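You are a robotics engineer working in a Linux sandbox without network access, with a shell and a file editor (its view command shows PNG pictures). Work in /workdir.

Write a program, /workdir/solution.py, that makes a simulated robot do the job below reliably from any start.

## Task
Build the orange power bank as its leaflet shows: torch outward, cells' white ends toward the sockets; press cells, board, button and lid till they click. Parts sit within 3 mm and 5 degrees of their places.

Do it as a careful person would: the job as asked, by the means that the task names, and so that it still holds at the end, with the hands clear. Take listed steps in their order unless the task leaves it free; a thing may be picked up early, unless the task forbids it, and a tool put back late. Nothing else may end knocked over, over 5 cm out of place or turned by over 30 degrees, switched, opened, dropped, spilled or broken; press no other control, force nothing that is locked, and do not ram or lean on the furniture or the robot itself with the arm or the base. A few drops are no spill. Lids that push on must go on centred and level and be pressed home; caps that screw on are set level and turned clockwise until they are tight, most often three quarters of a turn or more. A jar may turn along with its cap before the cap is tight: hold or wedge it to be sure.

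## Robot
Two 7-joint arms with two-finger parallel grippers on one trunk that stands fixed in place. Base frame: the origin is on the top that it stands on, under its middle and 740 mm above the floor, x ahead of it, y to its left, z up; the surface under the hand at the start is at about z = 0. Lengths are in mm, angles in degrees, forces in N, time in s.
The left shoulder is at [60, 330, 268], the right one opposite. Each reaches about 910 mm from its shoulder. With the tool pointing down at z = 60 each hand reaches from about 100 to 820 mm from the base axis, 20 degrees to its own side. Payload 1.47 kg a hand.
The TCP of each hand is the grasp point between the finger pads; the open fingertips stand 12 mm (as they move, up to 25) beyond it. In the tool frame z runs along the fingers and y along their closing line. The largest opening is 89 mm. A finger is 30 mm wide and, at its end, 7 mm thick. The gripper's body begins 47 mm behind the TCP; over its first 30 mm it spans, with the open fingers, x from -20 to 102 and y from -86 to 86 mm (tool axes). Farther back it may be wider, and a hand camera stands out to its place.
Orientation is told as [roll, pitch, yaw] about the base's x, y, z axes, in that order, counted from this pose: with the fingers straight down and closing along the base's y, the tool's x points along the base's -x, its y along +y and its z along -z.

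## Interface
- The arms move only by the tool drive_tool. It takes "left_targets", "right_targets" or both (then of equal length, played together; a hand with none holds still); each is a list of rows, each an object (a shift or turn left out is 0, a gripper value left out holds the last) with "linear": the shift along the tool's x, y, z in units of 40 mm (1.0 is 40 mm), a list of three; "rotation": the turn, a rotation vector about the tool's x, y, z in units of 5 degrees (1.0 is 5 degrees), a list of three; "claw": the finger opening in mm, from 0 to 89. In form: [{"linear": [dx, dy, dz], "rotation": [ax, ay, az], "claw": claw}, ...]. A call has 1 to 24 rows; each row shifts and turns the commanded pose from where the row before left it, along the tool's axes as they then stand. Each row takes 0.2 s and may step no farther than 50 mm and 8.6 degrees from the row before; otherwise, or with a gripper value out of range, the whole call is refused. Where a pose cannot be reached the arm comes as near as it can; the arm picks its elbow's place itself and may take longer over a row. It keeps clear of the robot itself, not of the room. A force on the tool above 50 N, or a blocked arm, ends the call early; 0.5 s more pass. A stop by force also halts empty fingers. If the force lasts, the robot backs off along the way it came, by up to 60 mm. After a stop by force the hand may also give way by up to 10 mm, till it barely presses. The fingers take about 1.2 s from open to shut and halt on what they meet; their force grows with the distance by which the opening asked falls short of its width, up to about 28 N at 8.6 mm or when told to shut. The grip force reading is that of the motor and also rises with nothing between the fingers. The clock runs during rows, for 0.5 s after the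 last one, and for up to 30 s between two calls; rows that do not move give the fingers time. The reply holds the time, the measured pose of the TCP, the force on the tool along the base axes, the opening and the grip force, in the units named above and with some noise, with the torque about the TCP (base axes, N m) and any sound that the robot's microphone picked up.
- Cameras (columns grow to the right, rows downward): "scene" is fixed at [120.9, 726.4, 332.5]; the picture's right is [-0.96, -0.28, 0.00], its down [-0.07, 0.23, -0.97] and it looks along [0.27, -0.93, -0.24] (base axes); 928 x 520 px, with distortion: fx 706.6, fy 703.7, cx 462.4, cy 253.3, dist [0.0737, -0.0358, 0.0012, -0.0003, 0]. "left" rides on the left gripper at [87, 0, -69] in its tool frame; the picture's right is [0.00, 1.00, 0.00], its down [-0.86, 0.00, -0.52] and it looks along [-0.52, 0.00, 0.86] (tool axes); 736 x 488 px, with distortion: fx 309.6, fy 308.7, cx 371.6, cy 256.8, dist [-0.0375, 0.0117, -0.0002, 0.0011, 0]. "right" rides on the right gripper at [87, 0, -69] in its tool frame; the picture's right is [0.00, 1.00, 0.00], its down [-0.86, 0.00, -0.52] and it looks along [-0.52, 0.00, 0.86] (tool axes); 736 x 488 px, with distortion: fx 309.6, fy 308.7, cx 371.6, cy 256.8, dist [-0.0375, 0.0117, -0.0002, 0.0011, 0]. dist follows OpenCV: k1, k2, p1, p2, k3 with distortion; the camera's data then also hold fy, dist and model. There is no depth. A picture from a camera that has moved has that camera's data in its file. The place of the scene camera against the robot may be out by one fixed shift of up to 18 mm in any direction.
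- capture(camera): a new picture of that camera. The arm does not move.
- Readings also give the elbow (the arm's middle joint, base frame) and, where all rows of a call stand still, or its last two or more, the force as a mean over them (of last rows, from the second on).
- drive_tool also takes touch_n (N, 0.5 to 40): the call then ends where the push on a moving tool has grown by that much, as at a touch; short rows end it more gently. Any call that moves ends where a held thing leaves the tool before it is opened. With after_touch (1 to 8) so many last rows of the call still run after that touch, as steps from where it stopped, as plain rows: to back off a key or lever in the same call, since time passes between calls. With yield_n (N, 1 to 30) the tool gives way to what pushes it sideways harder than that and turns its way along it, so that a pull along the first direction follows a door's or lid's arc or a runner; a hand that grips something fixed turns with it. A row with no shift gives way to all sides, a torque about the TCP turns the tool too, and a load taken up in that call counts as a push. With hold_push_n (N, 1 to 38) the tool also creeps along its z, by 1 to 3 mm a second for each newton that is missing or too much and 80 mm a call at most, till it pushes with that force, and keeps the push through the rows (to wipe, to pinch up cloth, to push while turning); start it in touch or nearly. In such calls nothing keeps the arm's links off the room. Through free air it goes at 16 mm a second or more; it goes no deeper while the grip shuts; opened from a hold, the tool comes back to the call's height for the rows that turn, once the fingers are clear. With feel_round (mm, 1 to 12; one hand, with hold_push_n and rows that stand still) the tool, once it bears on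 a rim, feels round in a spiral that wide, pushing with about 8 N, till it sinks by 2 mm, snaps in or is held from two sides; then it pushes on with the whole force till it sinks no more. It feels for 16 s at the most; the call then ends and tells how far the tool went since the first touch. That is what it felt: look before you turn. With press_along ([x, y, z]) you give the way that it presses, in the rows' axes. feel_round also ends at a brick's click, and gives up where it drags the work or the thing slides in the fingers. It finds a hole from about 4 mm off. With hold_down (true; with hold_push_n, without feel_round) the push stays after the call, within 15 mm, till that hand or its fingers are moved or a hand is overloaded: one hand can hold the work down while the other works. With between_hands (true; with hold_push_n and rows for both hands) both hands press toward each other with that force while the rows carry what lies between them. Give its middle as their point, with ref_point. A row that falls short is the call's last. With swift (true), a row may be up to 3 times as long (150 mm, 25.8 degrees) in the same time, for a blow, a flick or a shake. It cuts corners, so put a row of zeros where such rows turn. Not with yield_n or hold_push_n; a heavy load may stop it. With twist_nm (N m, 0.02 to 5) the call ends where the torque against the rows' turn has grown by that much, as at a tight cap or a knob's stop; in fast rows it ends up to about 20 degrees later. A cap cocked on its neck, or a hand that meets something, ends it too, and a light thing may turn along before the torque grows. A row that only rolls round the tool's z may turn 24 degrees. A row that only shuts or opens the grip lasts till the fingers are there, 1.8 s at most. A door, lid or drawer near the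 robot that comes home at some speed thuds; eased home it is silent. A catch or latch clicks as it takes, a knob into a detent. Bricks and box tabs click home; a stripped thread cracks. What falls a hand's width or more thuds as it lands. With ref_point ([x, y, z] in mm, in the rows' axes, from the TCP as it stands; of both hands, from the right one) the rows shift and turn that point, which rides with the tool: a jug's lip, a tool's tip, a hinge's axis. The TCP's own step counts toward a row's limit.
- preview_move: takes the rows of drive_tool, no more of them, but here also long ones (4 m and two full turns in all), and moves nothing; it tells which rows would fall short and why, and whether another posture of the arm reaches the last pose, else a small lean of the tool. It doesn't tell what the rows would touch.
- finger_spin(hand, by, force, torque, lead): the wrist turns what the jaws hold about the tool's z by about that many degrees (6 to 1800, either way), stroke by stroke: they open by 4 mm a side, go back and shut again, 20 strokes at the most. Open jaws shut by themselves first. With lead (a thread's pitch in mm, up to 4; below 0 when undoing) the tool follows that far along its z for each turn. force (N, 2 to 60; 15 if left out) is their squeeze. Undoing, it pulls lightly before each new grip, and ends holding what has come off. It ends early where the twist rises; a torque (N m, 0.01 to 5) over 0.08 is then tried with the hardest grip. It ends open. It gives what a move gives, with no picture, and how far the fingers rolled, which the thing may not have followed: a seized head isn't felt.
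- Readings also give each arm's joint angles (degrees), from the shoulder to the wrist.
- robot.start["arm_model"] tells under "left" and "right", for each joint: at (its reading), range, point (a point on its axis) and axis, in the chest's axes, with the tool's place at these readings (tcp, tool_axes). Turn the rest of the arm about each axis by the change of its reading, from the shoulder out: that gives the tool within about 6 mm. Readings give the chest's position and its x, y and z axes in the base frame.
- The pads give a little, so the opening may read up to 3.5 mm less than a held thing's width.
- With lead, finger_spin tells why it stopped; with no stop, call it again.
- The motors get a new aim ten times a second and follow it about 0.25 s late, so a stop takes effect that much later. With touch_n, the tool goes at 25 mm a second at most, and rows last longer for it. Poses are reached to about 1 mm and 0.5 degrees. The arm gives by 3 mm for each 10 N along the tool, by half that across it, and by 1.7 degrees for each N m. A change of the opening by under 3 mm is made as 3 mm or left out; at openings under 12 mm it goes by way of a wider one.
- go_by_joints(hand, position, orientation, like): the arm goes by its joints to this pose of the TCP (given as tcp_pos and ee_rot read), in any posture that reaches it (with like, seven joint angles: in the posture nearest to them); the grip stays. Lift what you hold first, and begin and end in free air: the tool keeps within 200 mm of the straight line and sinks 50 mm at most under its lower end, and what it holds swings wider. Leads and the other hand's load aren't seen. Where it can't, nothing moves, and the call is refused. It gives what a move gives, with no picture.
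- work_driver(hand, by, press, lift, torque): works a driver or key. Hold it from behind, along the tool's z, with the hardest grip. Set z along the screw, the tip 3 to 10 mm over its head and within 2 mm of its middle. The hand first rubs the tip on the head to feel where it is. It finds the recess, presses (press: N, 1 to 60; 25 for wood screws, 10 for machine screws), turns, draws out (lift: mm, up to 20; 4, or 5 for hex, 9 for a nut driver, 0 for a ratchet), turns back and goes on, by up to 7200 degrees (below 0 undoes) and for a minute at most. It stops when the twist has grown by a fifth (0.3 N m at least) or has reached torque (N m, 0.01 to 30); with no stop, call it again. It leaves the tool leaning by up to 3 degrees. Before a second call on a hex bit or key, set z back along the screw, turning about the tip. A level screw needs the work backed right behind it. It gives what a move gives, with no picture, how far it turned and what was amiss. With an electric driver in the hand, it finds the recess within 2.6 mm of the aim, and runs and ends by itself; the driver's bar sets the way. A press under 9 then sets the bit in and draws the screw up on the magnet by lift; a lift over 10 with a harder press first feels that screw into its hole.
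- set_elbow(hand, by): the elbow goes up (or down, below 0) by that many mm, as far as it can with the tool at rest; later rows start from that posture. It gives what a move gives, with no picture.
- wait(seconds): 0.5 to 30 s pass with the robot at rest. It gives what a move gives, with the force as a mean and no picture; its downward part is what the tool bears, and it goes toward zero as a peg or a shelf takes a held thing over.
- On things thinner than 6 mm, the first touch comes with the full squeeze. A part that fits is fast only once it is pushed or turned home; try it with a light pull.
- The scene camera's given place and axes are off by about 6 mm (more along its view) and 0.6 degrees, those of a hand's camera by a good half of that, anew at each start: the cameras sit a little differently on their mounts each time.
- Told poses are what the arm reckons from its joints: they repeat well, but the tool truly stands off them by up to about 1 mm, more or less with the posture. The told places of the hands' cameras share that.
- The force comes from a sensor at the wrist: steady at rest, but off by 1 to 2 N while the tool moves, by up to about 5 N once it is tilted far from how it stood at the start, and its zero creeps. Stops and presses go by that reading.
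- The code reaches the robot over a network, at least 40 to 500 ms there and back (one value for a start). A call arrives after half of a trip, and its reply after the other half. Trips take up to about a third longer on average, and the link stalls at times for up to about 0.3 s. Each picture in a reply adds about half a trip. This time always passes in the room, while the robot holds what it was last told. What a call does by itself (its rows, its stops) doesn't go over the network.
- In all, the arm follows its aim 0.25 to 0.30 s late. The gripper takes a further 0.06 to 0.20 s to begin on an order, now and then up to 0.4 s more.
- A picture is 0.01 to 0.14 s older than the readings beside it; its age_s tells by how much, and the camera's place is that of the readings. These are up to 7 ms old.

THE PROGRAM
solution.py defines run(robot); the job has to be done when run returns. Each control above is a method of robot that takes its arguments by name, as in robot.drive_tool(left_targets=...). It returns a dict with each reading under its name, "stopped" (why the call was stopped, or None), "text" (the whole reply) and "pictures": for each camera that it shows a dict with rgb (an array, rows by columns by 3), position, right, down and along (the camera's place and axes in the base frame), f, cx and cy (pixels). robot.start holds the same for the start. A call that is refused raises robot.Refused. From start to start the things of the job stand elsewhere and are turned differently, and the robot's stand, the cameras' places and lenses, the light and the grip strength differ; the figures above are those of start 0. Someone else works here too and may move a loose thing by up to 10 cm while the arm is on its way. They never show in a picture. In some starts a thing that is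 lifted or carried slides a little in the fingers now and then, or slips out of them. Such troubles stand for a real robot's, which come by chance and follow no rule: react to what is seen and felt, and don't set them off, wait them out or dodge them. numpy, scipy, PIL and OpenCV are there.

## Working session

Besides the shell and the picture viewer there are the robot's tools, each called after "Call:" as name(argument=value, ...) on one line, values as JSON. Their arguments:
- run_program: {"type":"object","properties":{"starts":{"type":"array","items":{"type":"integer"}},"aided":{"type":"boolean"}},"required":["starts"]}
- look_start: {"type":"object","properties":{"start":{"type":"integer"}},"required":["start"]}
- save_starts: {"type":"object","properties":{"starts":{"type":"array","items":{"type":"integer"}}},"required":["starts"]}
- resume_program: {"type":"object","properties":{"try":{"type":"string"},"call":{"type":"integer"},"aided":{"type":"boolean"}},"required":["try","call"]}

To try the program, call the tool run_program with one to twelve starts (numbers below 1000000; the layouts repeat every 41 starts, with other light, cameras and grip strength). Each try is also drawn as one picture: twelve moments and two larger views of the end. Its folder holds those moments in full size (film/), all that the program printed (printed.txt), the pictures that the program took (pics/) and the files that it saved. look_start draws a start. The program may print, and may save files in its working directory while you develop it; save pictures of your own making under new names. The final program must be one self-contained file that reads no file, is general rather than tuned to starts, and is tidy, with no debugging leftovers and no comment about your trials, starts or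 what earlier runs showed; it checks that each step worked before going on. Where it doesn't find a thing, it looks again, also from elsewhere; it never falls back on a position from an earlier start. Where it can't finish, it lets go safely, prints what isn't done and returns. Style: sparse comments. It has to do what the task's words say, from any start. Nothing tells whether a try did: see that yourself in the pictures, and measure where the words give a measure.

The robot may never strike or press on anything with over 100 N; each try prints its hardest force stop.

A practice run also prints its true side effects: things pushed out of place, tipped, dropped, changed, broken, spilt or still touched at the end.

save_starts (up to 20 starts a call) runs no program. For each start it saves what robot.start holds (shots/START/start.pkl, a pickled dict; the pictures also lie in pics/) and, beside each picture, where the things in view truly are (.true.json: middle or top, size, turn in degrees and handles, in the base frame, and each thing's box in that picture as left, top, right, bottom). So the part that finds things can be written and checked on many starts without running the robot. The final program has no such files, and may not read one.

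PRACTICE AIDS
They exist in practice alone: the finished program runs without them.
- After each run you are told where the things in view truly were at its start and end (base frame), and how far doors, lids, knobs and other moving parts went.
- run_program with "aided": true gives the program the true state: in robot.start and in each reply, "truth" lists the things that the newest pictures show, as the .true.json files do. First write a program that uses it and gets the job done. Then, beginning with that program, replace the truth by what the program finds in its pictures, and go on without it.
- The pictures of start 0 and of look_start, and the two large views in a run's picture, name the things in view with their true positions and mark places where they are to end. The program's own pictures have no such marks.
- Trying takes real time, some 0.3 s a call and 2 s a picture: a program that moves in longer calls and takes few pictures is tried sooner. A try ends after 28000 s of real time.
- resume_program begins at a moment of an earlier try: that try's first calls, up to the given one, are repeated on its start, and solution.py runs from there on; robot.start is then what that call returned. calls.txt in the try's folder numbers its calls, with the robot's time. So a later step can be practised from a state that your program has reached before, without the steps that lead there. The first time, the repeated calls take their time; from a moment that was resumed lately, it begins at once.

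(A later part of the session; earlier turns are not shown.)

Call:
run_program(starts=[0,1,2,3,5,6,7,8,9,10], aided=true)

```text
start 0: the program ran to its end; ended at 31 s after 22 calls; force stops 0; side effects: none; picture: runs/025_start0/film.png
truly, at the start (base frame, mm): orange bank shell middle [265.0, -91.0, 6.0], turned -22.0 degrees; white torch plate middle [197.0, -272.0, 15.0], turned -84.0 degrees; blue contact plate middle [200.0, -310.0, 15.0], turned -84.0 degrees; black socket plate middle [204.0, -348.0, 15.0], turned -84.0 degrees; grey foam pad middle [414.0, -305.0, 15.0], turned -90.0 degrees; grey foam pad middle [476.0, -305.0, 15.0], turned -90.0 degrees; green battery cell middle [274.0, 172.0, 9.0], turned -159.0 degrees; green battery cell middle [124.0, -39.0, 9.0], turned 173.0 degrees; green battery cell middle [203.0, -30.0, 9.0], turned -18.0 degrees; green battery cell middle [360.0, 73.0, 9.0], turned -111.0 degrees; red power board middle [299.0, -207.0, 17.0], turned -82.0 degrees; yellow push button middle [342.0, -270.0, 7.0], turned -123.0 degrees; orange bank lid middle [449.0, -82.0, 7.0], turned -71.0 degrees; foam pad rest middle [445.0, -305.0, 7.0], turned -90.0 degrees; power board rest middle [299.0, -206.0, 7.0], turned -82.0 degrees; leaflet middle [615.0, -147.0, 133.0], turned -91.0 degrees
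truly, at the end (base frame, mm): orange bank shell middle [265.0, -91.0, 6.0], turned -22.0 degrees; white torch plate middle [197.0, -272.0, 15.0], turned -84.0 degrees; blue contact plate middle [200.0, -310.0, 15.0], turned -84.0 degrees; black socket plate middle [204.0, -348.0, 15.0], turned -84.0 degrees; grey foam pad middle [414.0, -305.0, 15.0], turned -90.0 degrees; grey foam pad middle [476.0, -305.0, 15.0], turned -90.0 degrees; green battery cell middle [274.0, 172.0, 9.0], turned -159.0 degrees; green battery cell middle [124.0, -39.0, 9.0], turned 173.0 degrees; green battery cell middle [203.0, -30.0, 9.0], turned -18.0 degrees; green battery cell middle [360.0, 73.0, 9.0], turned -111.0 degrees; red power board middle [299.0, -207.0, 17.0], turned -82.0 degrees; yellow push button middle [342.0, -270.0, 7.0], turned -123.0 degrees; orange bank lid middle [449.0, -82.0, 7.0], turned -71.0 degrees; white cell rest middle [229.0, 46.0, 3.0], turned -105.0 degrees; power board rest middle [299.0, -206.0, 7.0], turned -82.0 degrees; purple back cover middle [325.0, 450.0, 35.0], turned -90.0 degrees
320 ('left', array([ 268., -103.,  346.]), array([ 0.06, -0.  , -1.  ]))
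120 ('left', array([ 386., -299.,  346.]), array([-0.26,  0.  , -0.97]))
520 ('left', array([268.,  96., 345.]), array([ 0.06,  0.  , -1.  ]))

start 1: the program ran to its end; ended at 34 s after 22 calls; force stops 0; side effects: none; picture: runs/025_start1/film.png
truly, at the start (base frame, mm): orange bank shell middle [266.0, -167.0, 6.0], turned -5.0 degrees; white torch plate middle [227.0, -338.0, 15.0], turned -99.0 degrees; blue contact plate middle [221.0, -375.0, 15.0], turned -99.0 degrees; black socket plate middle [216.0, -413.0, 15.0], turned -99.0 degrees; grey foam pad middle [418.0, -359.0, 15.0], turned -87.0 degrees; grey foam pad middle [480.0, -357.0, 15.0], turned -87.0 degrees; green battery cell middle [277.0, -263.0, 9.0], turned 17.0 degrees; green battery cell middle [475.0, -51.0, 9.0], turned 105.0 degrees; green battery cell middle [164.0, 18.0, 9.0], turned -40.0 degrees; green battery cell middle [260.0, 78.0, 9.0], turned 175.0 degrees; red power board middle [321.0, -345.0, 17.0], turned -76.0 degrees; yellow push button middle [450.0, -472.0, 7.0], turned 137.0 degrees; orange bank lid middle [408.0, -182.0, 7.0], turned -89.0 degrees; power board rest middle [321.0, -344.0, 7.0], turned -76.0 degrees; grey plate rest middle [221.0, -375.0, 5.0], turned -99.0 degrees; leaflet middle [622.0, -166.0, 133.0], turned -91.0 degrees
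truly, at the end (base frame, mm): orange bank shell middle [266.0, -167.0, 6.0], turned -5.0 degrees; white torch plate middle [227.0, -338.0, 15.0], turned -99.0 degrees; blue contact plate middle [221.0, -375.0, 15.0], turned -99.0 degrees; black socket plate middle [216.0, -413.0, 15.0], turned -99.0 degrees; grey foam pad middle [418.0, -359.0, 15.0], turned -87.0 degrees; grey foam pad middle [480.0, -357.0, 15.0], turned -87.0 degrees; green battery cell middle [277.0, -263.0, 9.0], turned 17.0 degrees; green battery cell middle [475.0, -51.0, 9.0], turned 105.0 degrees; green battery cell middle [164.0, 18.0, 9.0], turned -40.0 degrees; green battery cell middle [260.0, 78.0, 9.0], turned 175.0 degrees; red power board middle [321.0, -345.0, 17.0], turned -76.0 degrees; yellow push button middle [450.0, -472.0, 7.0], turned 137.0 degrees; orange bank lid middle [408.0, -182.0, 7.0], turned -89.0 degrees; white cell rest middle [305.0, -5.0, 3.0], turned -90.0 degrees; purple back cover middle [325.0, 400.0, 35.0], turned -90.0 degrees; clamped phone middle [329.0, 400.0, 19.0], turned -90.0 degrees
320 ('left', array([ 272., -150.,  341.]), array([ 0.06,  0.  , -1.  ]))
120 ('left', array([ 288., -370.,  342.]), array([-0.  ,  0.06, -1.  ]))
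520 ('left', array([308.,  46., 342.]), array([-0.06, -0.  , -1.  ]))

start 2: the program ran to its end; ended at 37 s after 24 calls; force stops 0; side effects: none; picture: runs/025_start2/film.png
truly, at the start (base frame, mm): orange bank shell middle [125.0, -162.0, 6.0], turned -100.0 degrees; white torch plate middle [257.0, -269.0, 15.0], turned -96.0 degrees; blue contact plate middle [253.0, -307.0, 15.0], turned -96.0 degrees; black socket plate middle [249.0, -345.0, 15.0], turned -96.0 degrees; grey foam pad middle [359.0, -370.0, 15.0], turned -95.0 degrees; grey foam pad middle [421.0, -376.0, 15.0], turned -95.0 degrees; green battery cell middle [419.0, -67.0, 9.0], turned 85.0 degrees; green battery cell middle [155.0, 92.0, 9.0], turned -54.0 degrees; green battery cell middle [248.0, -189.0, 9.0], turned 109.0 degrees; green battery cell middle [308.0, -117.0, 9.0], turned -85.0 degrees; red power board middle [435.0, -191.0, 17.0], turned -71.0 degrees; yellow push button middle [371.0, -277.0, 7.0], turned -64.0 degrees; orange bank lid middle [453.0, 148.0, 7.0], turned 15.0 degrees; leaflet middle [619.0, -130.0, 133.0], turned -90.0 degrees; foam pad rest middle [390.0, -373.0, 7.0], turned -95.0 degrees; white cell rest middle [305.0, 45.0, 3.0], turned -90.0 degrees
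truly, at the end (base frame, mm): orange bank shell middle [125.0, -162.0, 6.0], turned -100.0 degrees; white torch plate middle [257.0, -269.0, 15.0], turned -96.0 degrees; blue contact plate middle [253.0, -307.0, 15.0], turned -96.0 degrees; black socket plate middle [249.0, -345.0, 15.0], turned -96.0 degrees; grey foam pad middle [359.0, -370.0, 15.0], turned -95.0 degrees; grey foam pad middle [421.0, -376.0, 15.0], turned -95.0 degrees; green battery cell middle [419.0, -67.0, 9.0], turned 85.0 degrees; green battery cell middle [155.0, 92.0, 9.0], turned -54.0 degrees; green battery cell middle [248.0, -189.0, 9.0], turned 109.0 degrees; green battery cell middle [308.0, -117.0, 9.0], turned -85.0 degrees; red power board middle [435.0, -191.0, 17.0], turned -71.0 degrees; yellow push button middle [371.0, -277.0, 7.0], turned -64.0 degrees; orange bank lid middle [453.0, 148.0, 7.0], turned 15.0 degrees; white cell rest middle [305.0, 45.0, 3.0], turned -90.0 degrees; power board rest middle [435.0, -190.0, 7.0], turned -71.0 degrees; purple back cover middle [325.0, 450.0, 35.0], turned -90.0 degrees
320 ('left', array([270., -97., 343.]), array([ 0.06,  0.  , -1.  ]))
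120 ('left', array([ 384., -299.,  343.]), array([-0.26, -0.  , -0.96]))
520 ('left', array([270., 103., 343.]), array([ 0.06, -0.  , -1.  ]))

start 3: the program ran to its end; ended at 51 s after 33 calls; force stops 0; side effects: none; picture: runs/025_start3/film.png
truly, at the start (base frame, mm): orange bank shell middle [236.0, -368.0, 6.0], turned 42.0 degrees; white torch plate middle [219.0, -506.0, 15.0], turned -103.0 degrees; blue contact plate middle [210.0, -543.0, 15.0], turned -103.0 degrees; black socket plate middle [202.0, -580.0, 15.0], turned -103.0 degrees; grey foam pad middle [364.0, -555.0, 15.0], turned -90.0 degrees; grey foam pad middle [426.0, -555.0, 15.0], turned -90.0 degrees; green battery cell middle [125.0, -145.0, 9.0], turned -57.0 degrees; green battery cell middle [81.0, -501.0, 9.0], turned 65.0 degrees; green battery cell middle [277.0, -89.0, 9.0], turned 140.0 degrees; green battery cell middle [434.0, -458.0, 9.0], turned -94.0 degrees; red power board middle [295.0, -539.0, 17.0], turned -93.0 degrees; yellow push button middle [214.0, -647.0, 7.0], turned -47.0 degrees; orange bank lid middle [372.0, -382.0, 7.0], turned -89.0 degrees; leaflet middle [569.0, 200.0, 133.0], turned -90.0 degrees; grey plate rest middle [210.0, -543.0, 5.0], turned -103.0 degrees; purple back cover middle [275.0, 200.0, 35.0], turned -90.0 degrees
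truly, at the end (base frame, mm): orange bank shell middle [236.0, -368.0, 6.0], turned 42.0 degrees; white torch plate middle [219.0, -506.0, 15.0], turned -103.0 degrees; blue contact plate middle [210.0, -543.0, 15.0], turned -103.0 degrees; black socket plate middle [202.0, -580.0, 15.0], turned -103.0 degrees; grey foam pad middle [364.0, -555.0, 15.0], turned -90.0 degrees; grey foam pad middle [426.0, -555.0, 15.0], turned -90.0 degrees; green battery cell middle [125.0, -145.0, 9.0], turned -57.0 degrees; green battery cell middle [81.0, -501.0, 9.0], turned 65.0 degrees; green battery cell middle [277.0, -89.0, 9.0], turned 140.0 degrees; green battery cell middle [434.0, -458.0, 9.0], turned -94.0 degrees; red power board middle [295.0, -539.0, 17.0], turned -93.0 degrees; orange bank lid middle [372.0, -382.0, 7.0], turned -89.0 degrees; white cell rest middle [255.0, -205.0, 3.0], turned -90.0 degrees; red scrap tray middle [330.0, 355.0, 10.0], turned -90.0 degrees; leaflet middle [567.0, -400.0, 133.0], turned -92.0 degrees; purple back cover middle [275.0, 200.0, 35.0], turned -90.0 degrees
320 ('left', array([ 288., -371.,  345.]), array([ 0.  ,  0.06, -1.  ]))
120 ('right', array([ 275., -549.,  336.]), array([ 0.05,  0.  , -1.  ]))
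520 ('right', array([ 275., -149.,  336.]), array([ 0.05, -0.  , -1.  ]))

start 5: the program ran to its end; ended at 61 s after 33 calls; force stops 0; side effects: none; picture: runs/025_start5/film.png
truly, at the start (base frame, mm): orange bank shell middle [280.0, -376.0, 6.0], turned 149.0 degrees; white torch plate middle [246.0, -536.0, 15.0], turned -90.0 degrees; blue contact plate middle [246.0, -574.0, 15.0], turned -90.0 degrees; black socket plate middle [246.0, -612.0, 15.0], turned -90.0 degrees; grey foam pad middle [317.0, -684.0, 15.0], turned -87.0 degrees; grey foam pad middle [379.0, -682.0, 15.0], turned -87.0 degrees; green battery cell middle [141.0, -572.0, 9.0], turned -28.0 degrees; green battery cell middle [162.0, -245.0, 9.0], turned 4.0 degrees; green battery cell middle [456.0, -259.0, 9.0], turned 26.0 degrees; green battery cell middle [290.0, -152.0, 9.0], turned -151.0 degrees; red power board middle [335.0, -545.0, 17.0], turned -86.0 degrees; yellow push button middle [258.0, -658.0, 7.0], turned -84.0 degrees; orange bank lid middle [440.0, -470.0, 7.0], turned 81.0 degrees; grey plate rest middle [246.0, -574.0, 5.0], turned -90.0 degrees; purple back cover middle [325.0, 150.0, 35.0], turned -90.0 degrees; power board rest middle [335.0, -545.0, 7.0], turned -86.0 degrees
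truly, at the end (base frame, mm): orange bank shell middle [280.0, -376.0, 6.0], turned 149.0 degrees; white torch plate middle [246.0, -536.0, 15.0], turned -90.0 degrees; blue contact plate middle [246.0, -574.0, 15.0], turned -90.0 degrees; black socket plate middle [246.0, -612.0, 15.0], turned -90.0 degrees; grey foam pad middle [317.0, -684.0, 15.0], turned -87.0 degrees; grey foam pad middle [379.0, -682.0, 15.0], turned -87.0 degrees; green battery cell middle [141.0, -572.0, 9.0], turned -28.0 degrees; green battery cell middle [162.0, -245.0, 9.0], turned 4.0 degrees; green battery cell middle [456.0, -259.0, 9.0], turned 26.0 degrees; green battery cell middle [290.0, -152.0, 9.0], turned -151.0 degrees; red power board middle [335.0, -545.0, 17.0], turned -86.0 degrees; yellow push button middle [258.0, -658.0, 7.0], turned -84.0 degrees; orange bank lid middle [440.0, -470.0, 7.0], turned 81.0 degrees; white cell rest middle [305.0, -255.0, 3.0], turned -90.0 degrees; red scrap tray middle [380.0, 305.0, 10.0], turned -90.0 degrees; purple back cover middle [325.0, 150.0, 35.0], turned -90.0 degrees
320 ('left', array([ 291., -409.,  344.]), array([-0.01,  0.05, -1.  ]))
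120 ('right', array([ 274., -597.,  342.]), array([ 0.05,  0.  , -1.  ]))
520 ('right', array([ 273., -196.,  342.]), array([ 0.05, -0.  , -1.  ]))

start 6: the program ran to its end; ended at 40 s after 22 calls; force stops 0; side effects: none; picture: runs/025_start6/film.png
truly, at the start (base frame, mm): orange bank shell middle [203.0, -122.0, 6.0], turned -138.0 degrees; white torch plate middle [252.0, -306.0, 15.0], turned -107.0 degrees; blue contact plate middle [241.0, -343.0, 15.0], turned -107.0 degrees; black socket plate middle [231.0, -379.0, 15.0], turned -107.0 degrees; grey foam pad middle [421.0, -204.0, 15.0], turned -94.0 degrees; grey foam pad middle [483.0, -208.0, 15.0], turned -94.0 degrees; green battery cell middle [335.0, 186.0, 9.0], turned -166.0 degrees; green battery cell middle [296.0, 121.0, 9.0], turned -111.0 degrees; green battery cell middle [370.0, 103.0, 11.0], turned -97.0 degrees; green battery cell middle [142.0, 78.0, 9.0], turned -132.0 degrees; red power board middle [344.0, -237.0, 17.0], turned -97.0 degrees; yellow push button middle [336.0, -367.0, 7.0], turned 28.0 degrees; orange bank lid middle [441.0, 65.0, 7.0], turned -93.0 degrees; foam pad rest middle [452.0, -206.0, 7.0], turned -94.0 degrees; power board rest middle [344.0, -236.0, 7.0], turned -97.0 degrees; leaflet middle [619.0, -118.0, 133.0], turned -90.0 degrees
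truly, at the end (base frame, mm): orange bank shell middle [203.0, -122.0, 6.0], turned -138.0 degrees; white torch plate middle [252.0, -306.0, 15.0], turned -107.0 degrees; blue contact plate middle [241.0, -343.0, 15.0], turned -107.0 degrees; black socket plate middle [231.0, -379.0, 15.0], turned -107.0 degrees; grey foam pad middle [421.0, -204.0, 15.0], turned -94.0 degrees; grey foam pad middle [483.0, -208.0, 15.0], turned -94.0 degrees; green battery cell middle [335.0, 186.0, 9.0], turned -166.0 degrees; green battery cell middle [296.0, 121.0, 9.0], turned -111.0 degrees; green battery cell middle [370.0, 103.0, 11.0], turned -97.0 degrees; green battery cell middle [142.0, 78.0, 9.0], turned -132.0 degrees; red power board middle [344.0, -237.0, 17.0], turned -97.0 degrees; yellow push button middle [336.0, -367.0, 7.0], turned 28.0 degrees; orange bank lid middle [441.0, 65.0, 7.0], turned -93.0 degrees; white cell rest middle [305.0, 45.0, 3.0], turned -90.0 degrees; leaflet middle [619.0, -118.0, 133.0], turned -90.0 degrees; purple back cover middle [325.0, 450.0, 35.0], turned -90.0 degrees
320 ('left', array([ 270., -102.,  343.]), array([ 0.07,  0.  , -1.  ]))
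120 ('left', array([ 384., -301.,  343.]), array([-0.28,  0.  , -0.96]))
520 ('left', array([272.,  98., 343.]), array([ 0.06,  0.  , -1.  ]))

start 7: the program ran to its end; ended at 38 s after 23 calls; force stops 0; side effects: none; picture: runs/025_start7/film.png
truly, at the start (base frame, mm): orange bank shell middle [177.0, -87.0, 6.0], turned 9.0 degrees; white torch plate middle [200.0, -253.0, 15.0], turned -76.0 degrees; blue contact plate middle [209.0, -290.0, 15.0], turned -76.0 degrees; black socket plate middle [217.0, -327.0, 15.0], turned -76.0 degrees; grey foam pad middle [381.0, -363.0, 15.0], turned -93.0 degrees; grey foam pad middle [443.0, -366.0, 15.0], turned -93.0 degrees; green battery cell middle [203.0, -176.0, 9.0], turned -133.0 degrees; green battery cell middle [316.0, -62.0, 9.0], turned -95.0 degrees; green battery cell middle [161.0, 40.0, 9.0], turned 17.0 degrees; green battery cell middle [337.0, -174.0, 9.0], turned 107.0 degrees; red power board middle [328.0, -259.0, 17.0], turned -93.0 degrees; yellow push button middle [313.0, -331.0, 7.0], turned 133.0 degrees; orange bank lid middle [440.0, -85.0, 7.0], turned 84.0 degrees; leaflet middle [617.0, -101.0, 133.0], turned -92.0 degrees; white cell rest middle [305.0, 45.0, 3.0], turned -90.0 degrees; grey plate rest middle [209.0, -290.0, 5.0], turned -76.0 degrees
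truly, at the end (base frame, mm): orange bank shell middle [177.0, -87.0, 6.0], turned 9.0 degrees; white torch plate middle [200.0, -253.0, 15.0], turned -76.0 degrees; blue contact plate middle [209.0, -290.0, 15.0], turned -76.0 degrees; black socket plate middle [217.0, -327.0, 15.0], turned -76.0 degrees; grey foam pad middle [381.0, -363.0, 15.0], turned -93.0 degrees; grey foam pad middle [443.0, -366.0, 15.0], turned -93.0 degrees; green battery cell middle [203.0, -176.0, 9.0], turned -133.0 degrees; green battery cell middle [316.0, -62.0, 9.0], turned -95.0 degrees; green battery cell middle [161.0, 40.0, 9.0], turned 17.0 degrees; green battery cell middle [337.0, -174.0, 9.0], turned 107.0 degrees; red power board middle [328.0, -259.0, 17.0], turned -93.0 degrees; yellow push button middle [313.0, -331.0, 7.0], turned 133.0 degrees; orange bank lid middle [440.0, -85.0, 7.0], turned 84.0 degrees; white cell rest middle [305.0, 45.0, 3.0], turned -90.0 degrees; leaflet middle [617.0, -101.0, 133.0], turned -92.0 degrees; purple back cover middle [325.0, 450.0, 35.0], turned -90.0 degrees
320 ('left', array([ 275., -101.,  337.]), array([ 0.06, -0.  , -1.  ]))
120 ('left', array([ 378., -307.,  337.]), array([-0.27,  0.  , -0.96]))
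520 ('left', array([275.,  99., 337.]), array([ 0.05, -0.  , -1.  ]))

start 8: the program ran to its end; ended at 34 s after 22 calls; force stops 0; side effects: none; picture: runs/025_start8/film.png
truly, at the start (base frame, mm): orange bank shell middle [285.0, 93.0, 6.0], turned -180.0 degrees; white torch plate middle [183.0, -359.0, 15.0], turned -86.0 degrees; blue contact plate middle [186.0, -397.0, 15.0], turned -86.0 degrees; black socket plate middle [188.0, -435.0, 15.0], turned -86.0 degrees; grey foam pad middle [326.0, -493.0, 15.0], turned -85.0 degrees; grey foam pad middle [388.0, -487.0, 15.0], turned -85.0 degrees; green battery cell middle [253.0, -154.0, 9.0], turned -128.0 degrees; green battery cell middle [289.0, -217.0, 9.0], turned 169.0 degrees; green battery cell middle [453.0, -105.0, 9.0], turned 87.0 degrees; green battery cell middle [372.0, -192.0, 9.0], turned -19.0 degrees; red power board middle [396.0, -380.0, 17.0], turned -89.0 degrees; yellow push button middle [232.0, -224.0, 7.0], turned -120.0 degrees; orange bank lid middle [368.0, -290.0, 7.0], turned 173.0 degrees; foam pad rest middle [357.0, -490.0, 7.0], turned -85.0 degrees; power board rest middle [396.0, -379.0, 7.0], turned -89.0 degrees; leaflet middle [616.0, -237.0, 133.0], turned -90.0 degrees
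truly, at the end (base frame, mm): orange bank shell middle [285.0, 93.0, 6.0], turned -180.0 degrees; white torch plate middle [183.0, -359.0, 15.0], turned -86.0 degrees; blue contact plate middle [186.0, -397.0, 15.0], turned -86.0 degrees; black socket plate middle [188.0, -435.0, 15.0], turned -86.0 degrees; grey foam pad middle [326.0, -493.0, 15.0], turned -85.0 degrees; grey foam pad middle [388.0, -487.0, 15.0], turned -85.0 degrees; green battery cell middle [253.0, -154.0, 9.0], turned -128.0 degrees; green battery cell middle [289.0, -217.0, 9.0], turned 169.0 degrees; green battery cell middle [453.0, -105.0, 9.0], turned 87.0 degrees; green battery cell middle [372.0, -192.0, 9.0], turned -19.0 degrees; red power board middle [396.0, -380.0, 17.0], turned -89.0 degrees; yellow push button middle [232.0, -224.0, 7.0], turned -120.0 degrees; orange bank lid middle [368.0, -290.0, 7.0], turned 173.0 degrees; white cell rest middle [305.0, -55.0, 3.0], turned -90.0 degrees; purple back cover middle [325.0, 350.0, 35.0], turned -90.0 degrees; clamped phone middle [329.0, 350.0, 19.0], turned -90.0 degrees
320 ('left', array([ 272., -192.,  345.]), array([ 0.06, -0.  , -1.  ]))
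120 ('left', array([ 290., -410.,  344.]), array([ 0.  ,  0.06, -1.  ]))
520 ('left', array([273.,   8., 345.]), array([ 0.06, -0.01, -1.  ]))

start 9: the program ran to its end; ended at 34 s after 22 calls; force stops 0; side effects: none; picture: runs/025_start9/film.png
truly, at the start (base frame, mm): orange bank shell middle [143.0, -123.0, 6.0], turned 152.0 degrees; white torch plate middle [174.0, -254.0, 15.0], turned -96.0 degrees; blue contact plate middle [170.0, -291.0, 15.0], turned -96.0 degrees; black socket plate middle [165.0, -329.0, 15.0], turned -96.0 degrees; grey foam pad middle [366.0, -303.0, 15.0], turned -86.0 degrees; grey foam pad middle [428.0, -299.0, 15.0], turned -86.0 degrees; green battery cell middle [218.0, 59.0, 13.0], turned -76.0 degrees; green battery cell middle [383.0, 82.0, 9.0], turned 22.0 degrees; green battery cell middle [289.0, 148.0, 9.0], turned -151.0 degrees; green battery cell middle [120.0, 114.0, 9.0], turned 7.0 degrees; red power board middle [259.0, -244.0, 17.0], turned -74.0 degrees; yellow push button middle [284.0, -67.0, 7.0], turned 21.0 degrees; orange bank lid middle [389.0, -119.0, 7.0], turned -94.0 degrees; leaflet middle [568.0, -130.0, 133.0], turned -91.0 degrees; foam pad rest middle [397.0, -301.0, 7.0], turned -86.0 degrees; white cell rest middle [258.0, 29.0, 3.0], turned -86.0 degrees
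truly, at the end (base frame, mm): orange bank shell middle [143.0, -123.0, 6.0], turned 152.0 degrees; white torch plate middle [174.0, -254.0, 15.0], turned -96.0 degrees; blue contact plate middle [170.0, -291.0, 15.0], turned -96.0 degrees; black socket plate middle [165.0, -329.0, 15.0], turned -96.0 degrees; grey foam pad middle [366.0, -303.0, 15.0], turned -86.0 degrees; grey foam pad middle [428.0, -299.0, 15.0], turned -86.0 degrees; green battery cell middle [218.0, 59.0, 13.0], turned -76.0 degrees; green battery cell middle [383.0, 82.0, 9.0], turned 22.0 degrees; green battery cell middle [289.0, 148.0, 9.0], turned -151.0 degrees; green battery cell middle [120.0, 114.0, 9.0], turned 7.0 degrees; red power board middle [259.0, -244.0, 17.0], turned -74.0 degrees; yellow push button middle [284.0, -67.0, 7.0], turned 21.0 degrees; orange bank lid middle [389.0, -119.0, 7.0], turned -94.0 degrees; white cell rest middle [258.0, 29.0, 3.0], turned -86.0 degrees; leaflet middle [568.0, -130.0, 133.0], turned -91.0 degrees; purple back cover middle [275.0, 450.0, 35.0], turned -90.0 degrees
320 ('left', array([ 273., -104.,  349.]), array([ 0.06,  0.01, -1.  ]))
120 ('left', array([ 383., -304.,  348.]), array([-0.27, -0.  , -0.96]))
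520 ('left', array([273.,  96., 349.]), array([ 0.06,  0.  , -1.  ]))

start 10: the program ran to its end; ended at 46 s after 23 calls; force stops 0; side effects: none; picture: runs/025_start10/film.png
truly, at the start (base frame, mm): orange bank shell middle [277.0, -170.0, 6.0], turned 0.0 degrees; white torch plate middle [169.0, -250.0, 15.0], turned -63.0 degrees; blue contact plate middle [186.0, -284.0, 15.0], turned -63.0 degrees; black socket plate middle [203.0, -318.0, 15.0], turned -63.0 degrees; grey foam pad middle [411.0, -303.0, 15.0], turned -93.0 degrees; grey foam pad middle [473.0, -306.0, 15.0], turned -93.0 degrees; green battery cell middle [476.0, -74.0, 9.0], turned 108.0 degrees; green battery cell middle [219.0, 137.0, 9.0], turned 78.0 degrees; green battery cell middle [335.0, 158.0, 9.0], turned 86.0 degrees; green battery cell middle [149.0, 2.0, 9.0], turned 143.0 degrees; red power board middle [299.0, -256.0, 17.0], turned -120.0 degrees; yellow push button middle [370.0, -219.0, 7.0], turned 8.0 degrees; orange bank lid middle [415.0, -120.0, 7.0], turned -90.0 degrees; leaflet middle [619.0, -130.0, 133.0], turned -90.0 degrees; power board rest middle [300.0, -255.0, 7.0], turned -120.0 degrees; grey plate rest middle [186.0, -284.0, 5.0], turned -63.0 degrees
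truly, at the end (base frame, mm): orange bank shell middle [277.0, -170.0, 6.0], turned 0.0 degrees; white torch plate middle [169.0, -250.0, 15.0], turned -63.0 degrees; blue contact plate middle [186.0, -284.0, 15.0], turned -63.0 degrees; black socket plate middle [203.0, -318.0, 15.0], turned -63.0 degrees; grey foam pad middle [411.0, -303.0, 15.0], turned -93.0 degrees; grey foam pad middle [473.0, -306.0, 15.0], turned -93.0 degrees; green battery cell middle [476.0, -74.0, 9.0], turned 108.0 degrees; green battery cell middle [219.0, 137.0, 9.0], turned 78.0 degrees; green battery cell middle [335.0, 158.0, 9.0], turned 86.0 degrees; green battery cell middle [149.0, 2.0, 9.0], turned 143.0 degrees; red power board middle [299.0, -256.0, 17.0], turned -120.0 degrees; yellow push button middle [370.0, -219.0, 7.0], turned 8.0 degrees; orange bank lid middle [415.0, -120.0, 7.0], turned -90.0 degrees; white cell rest middle [305.0, 45.0, 3.0], turned -90.0 degrees; leaflet middle [619.0, -130.0, 133.0], turned -90.0 degrees; purple back cover middle [325.0, 450.0, 35.0], turned -90.0 degrees
320 ('left', array([ 272., -102.,  342.]), array([ 0.06, -0.  , -1.  ]))
120 ('left', array([ 382., -300.,  341.]), array([-0.26,  0.01, -0.97]))
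520 ('left', array([271.,  97., 342.]), array([ 0.06, -0.  , -1.  ]))
```

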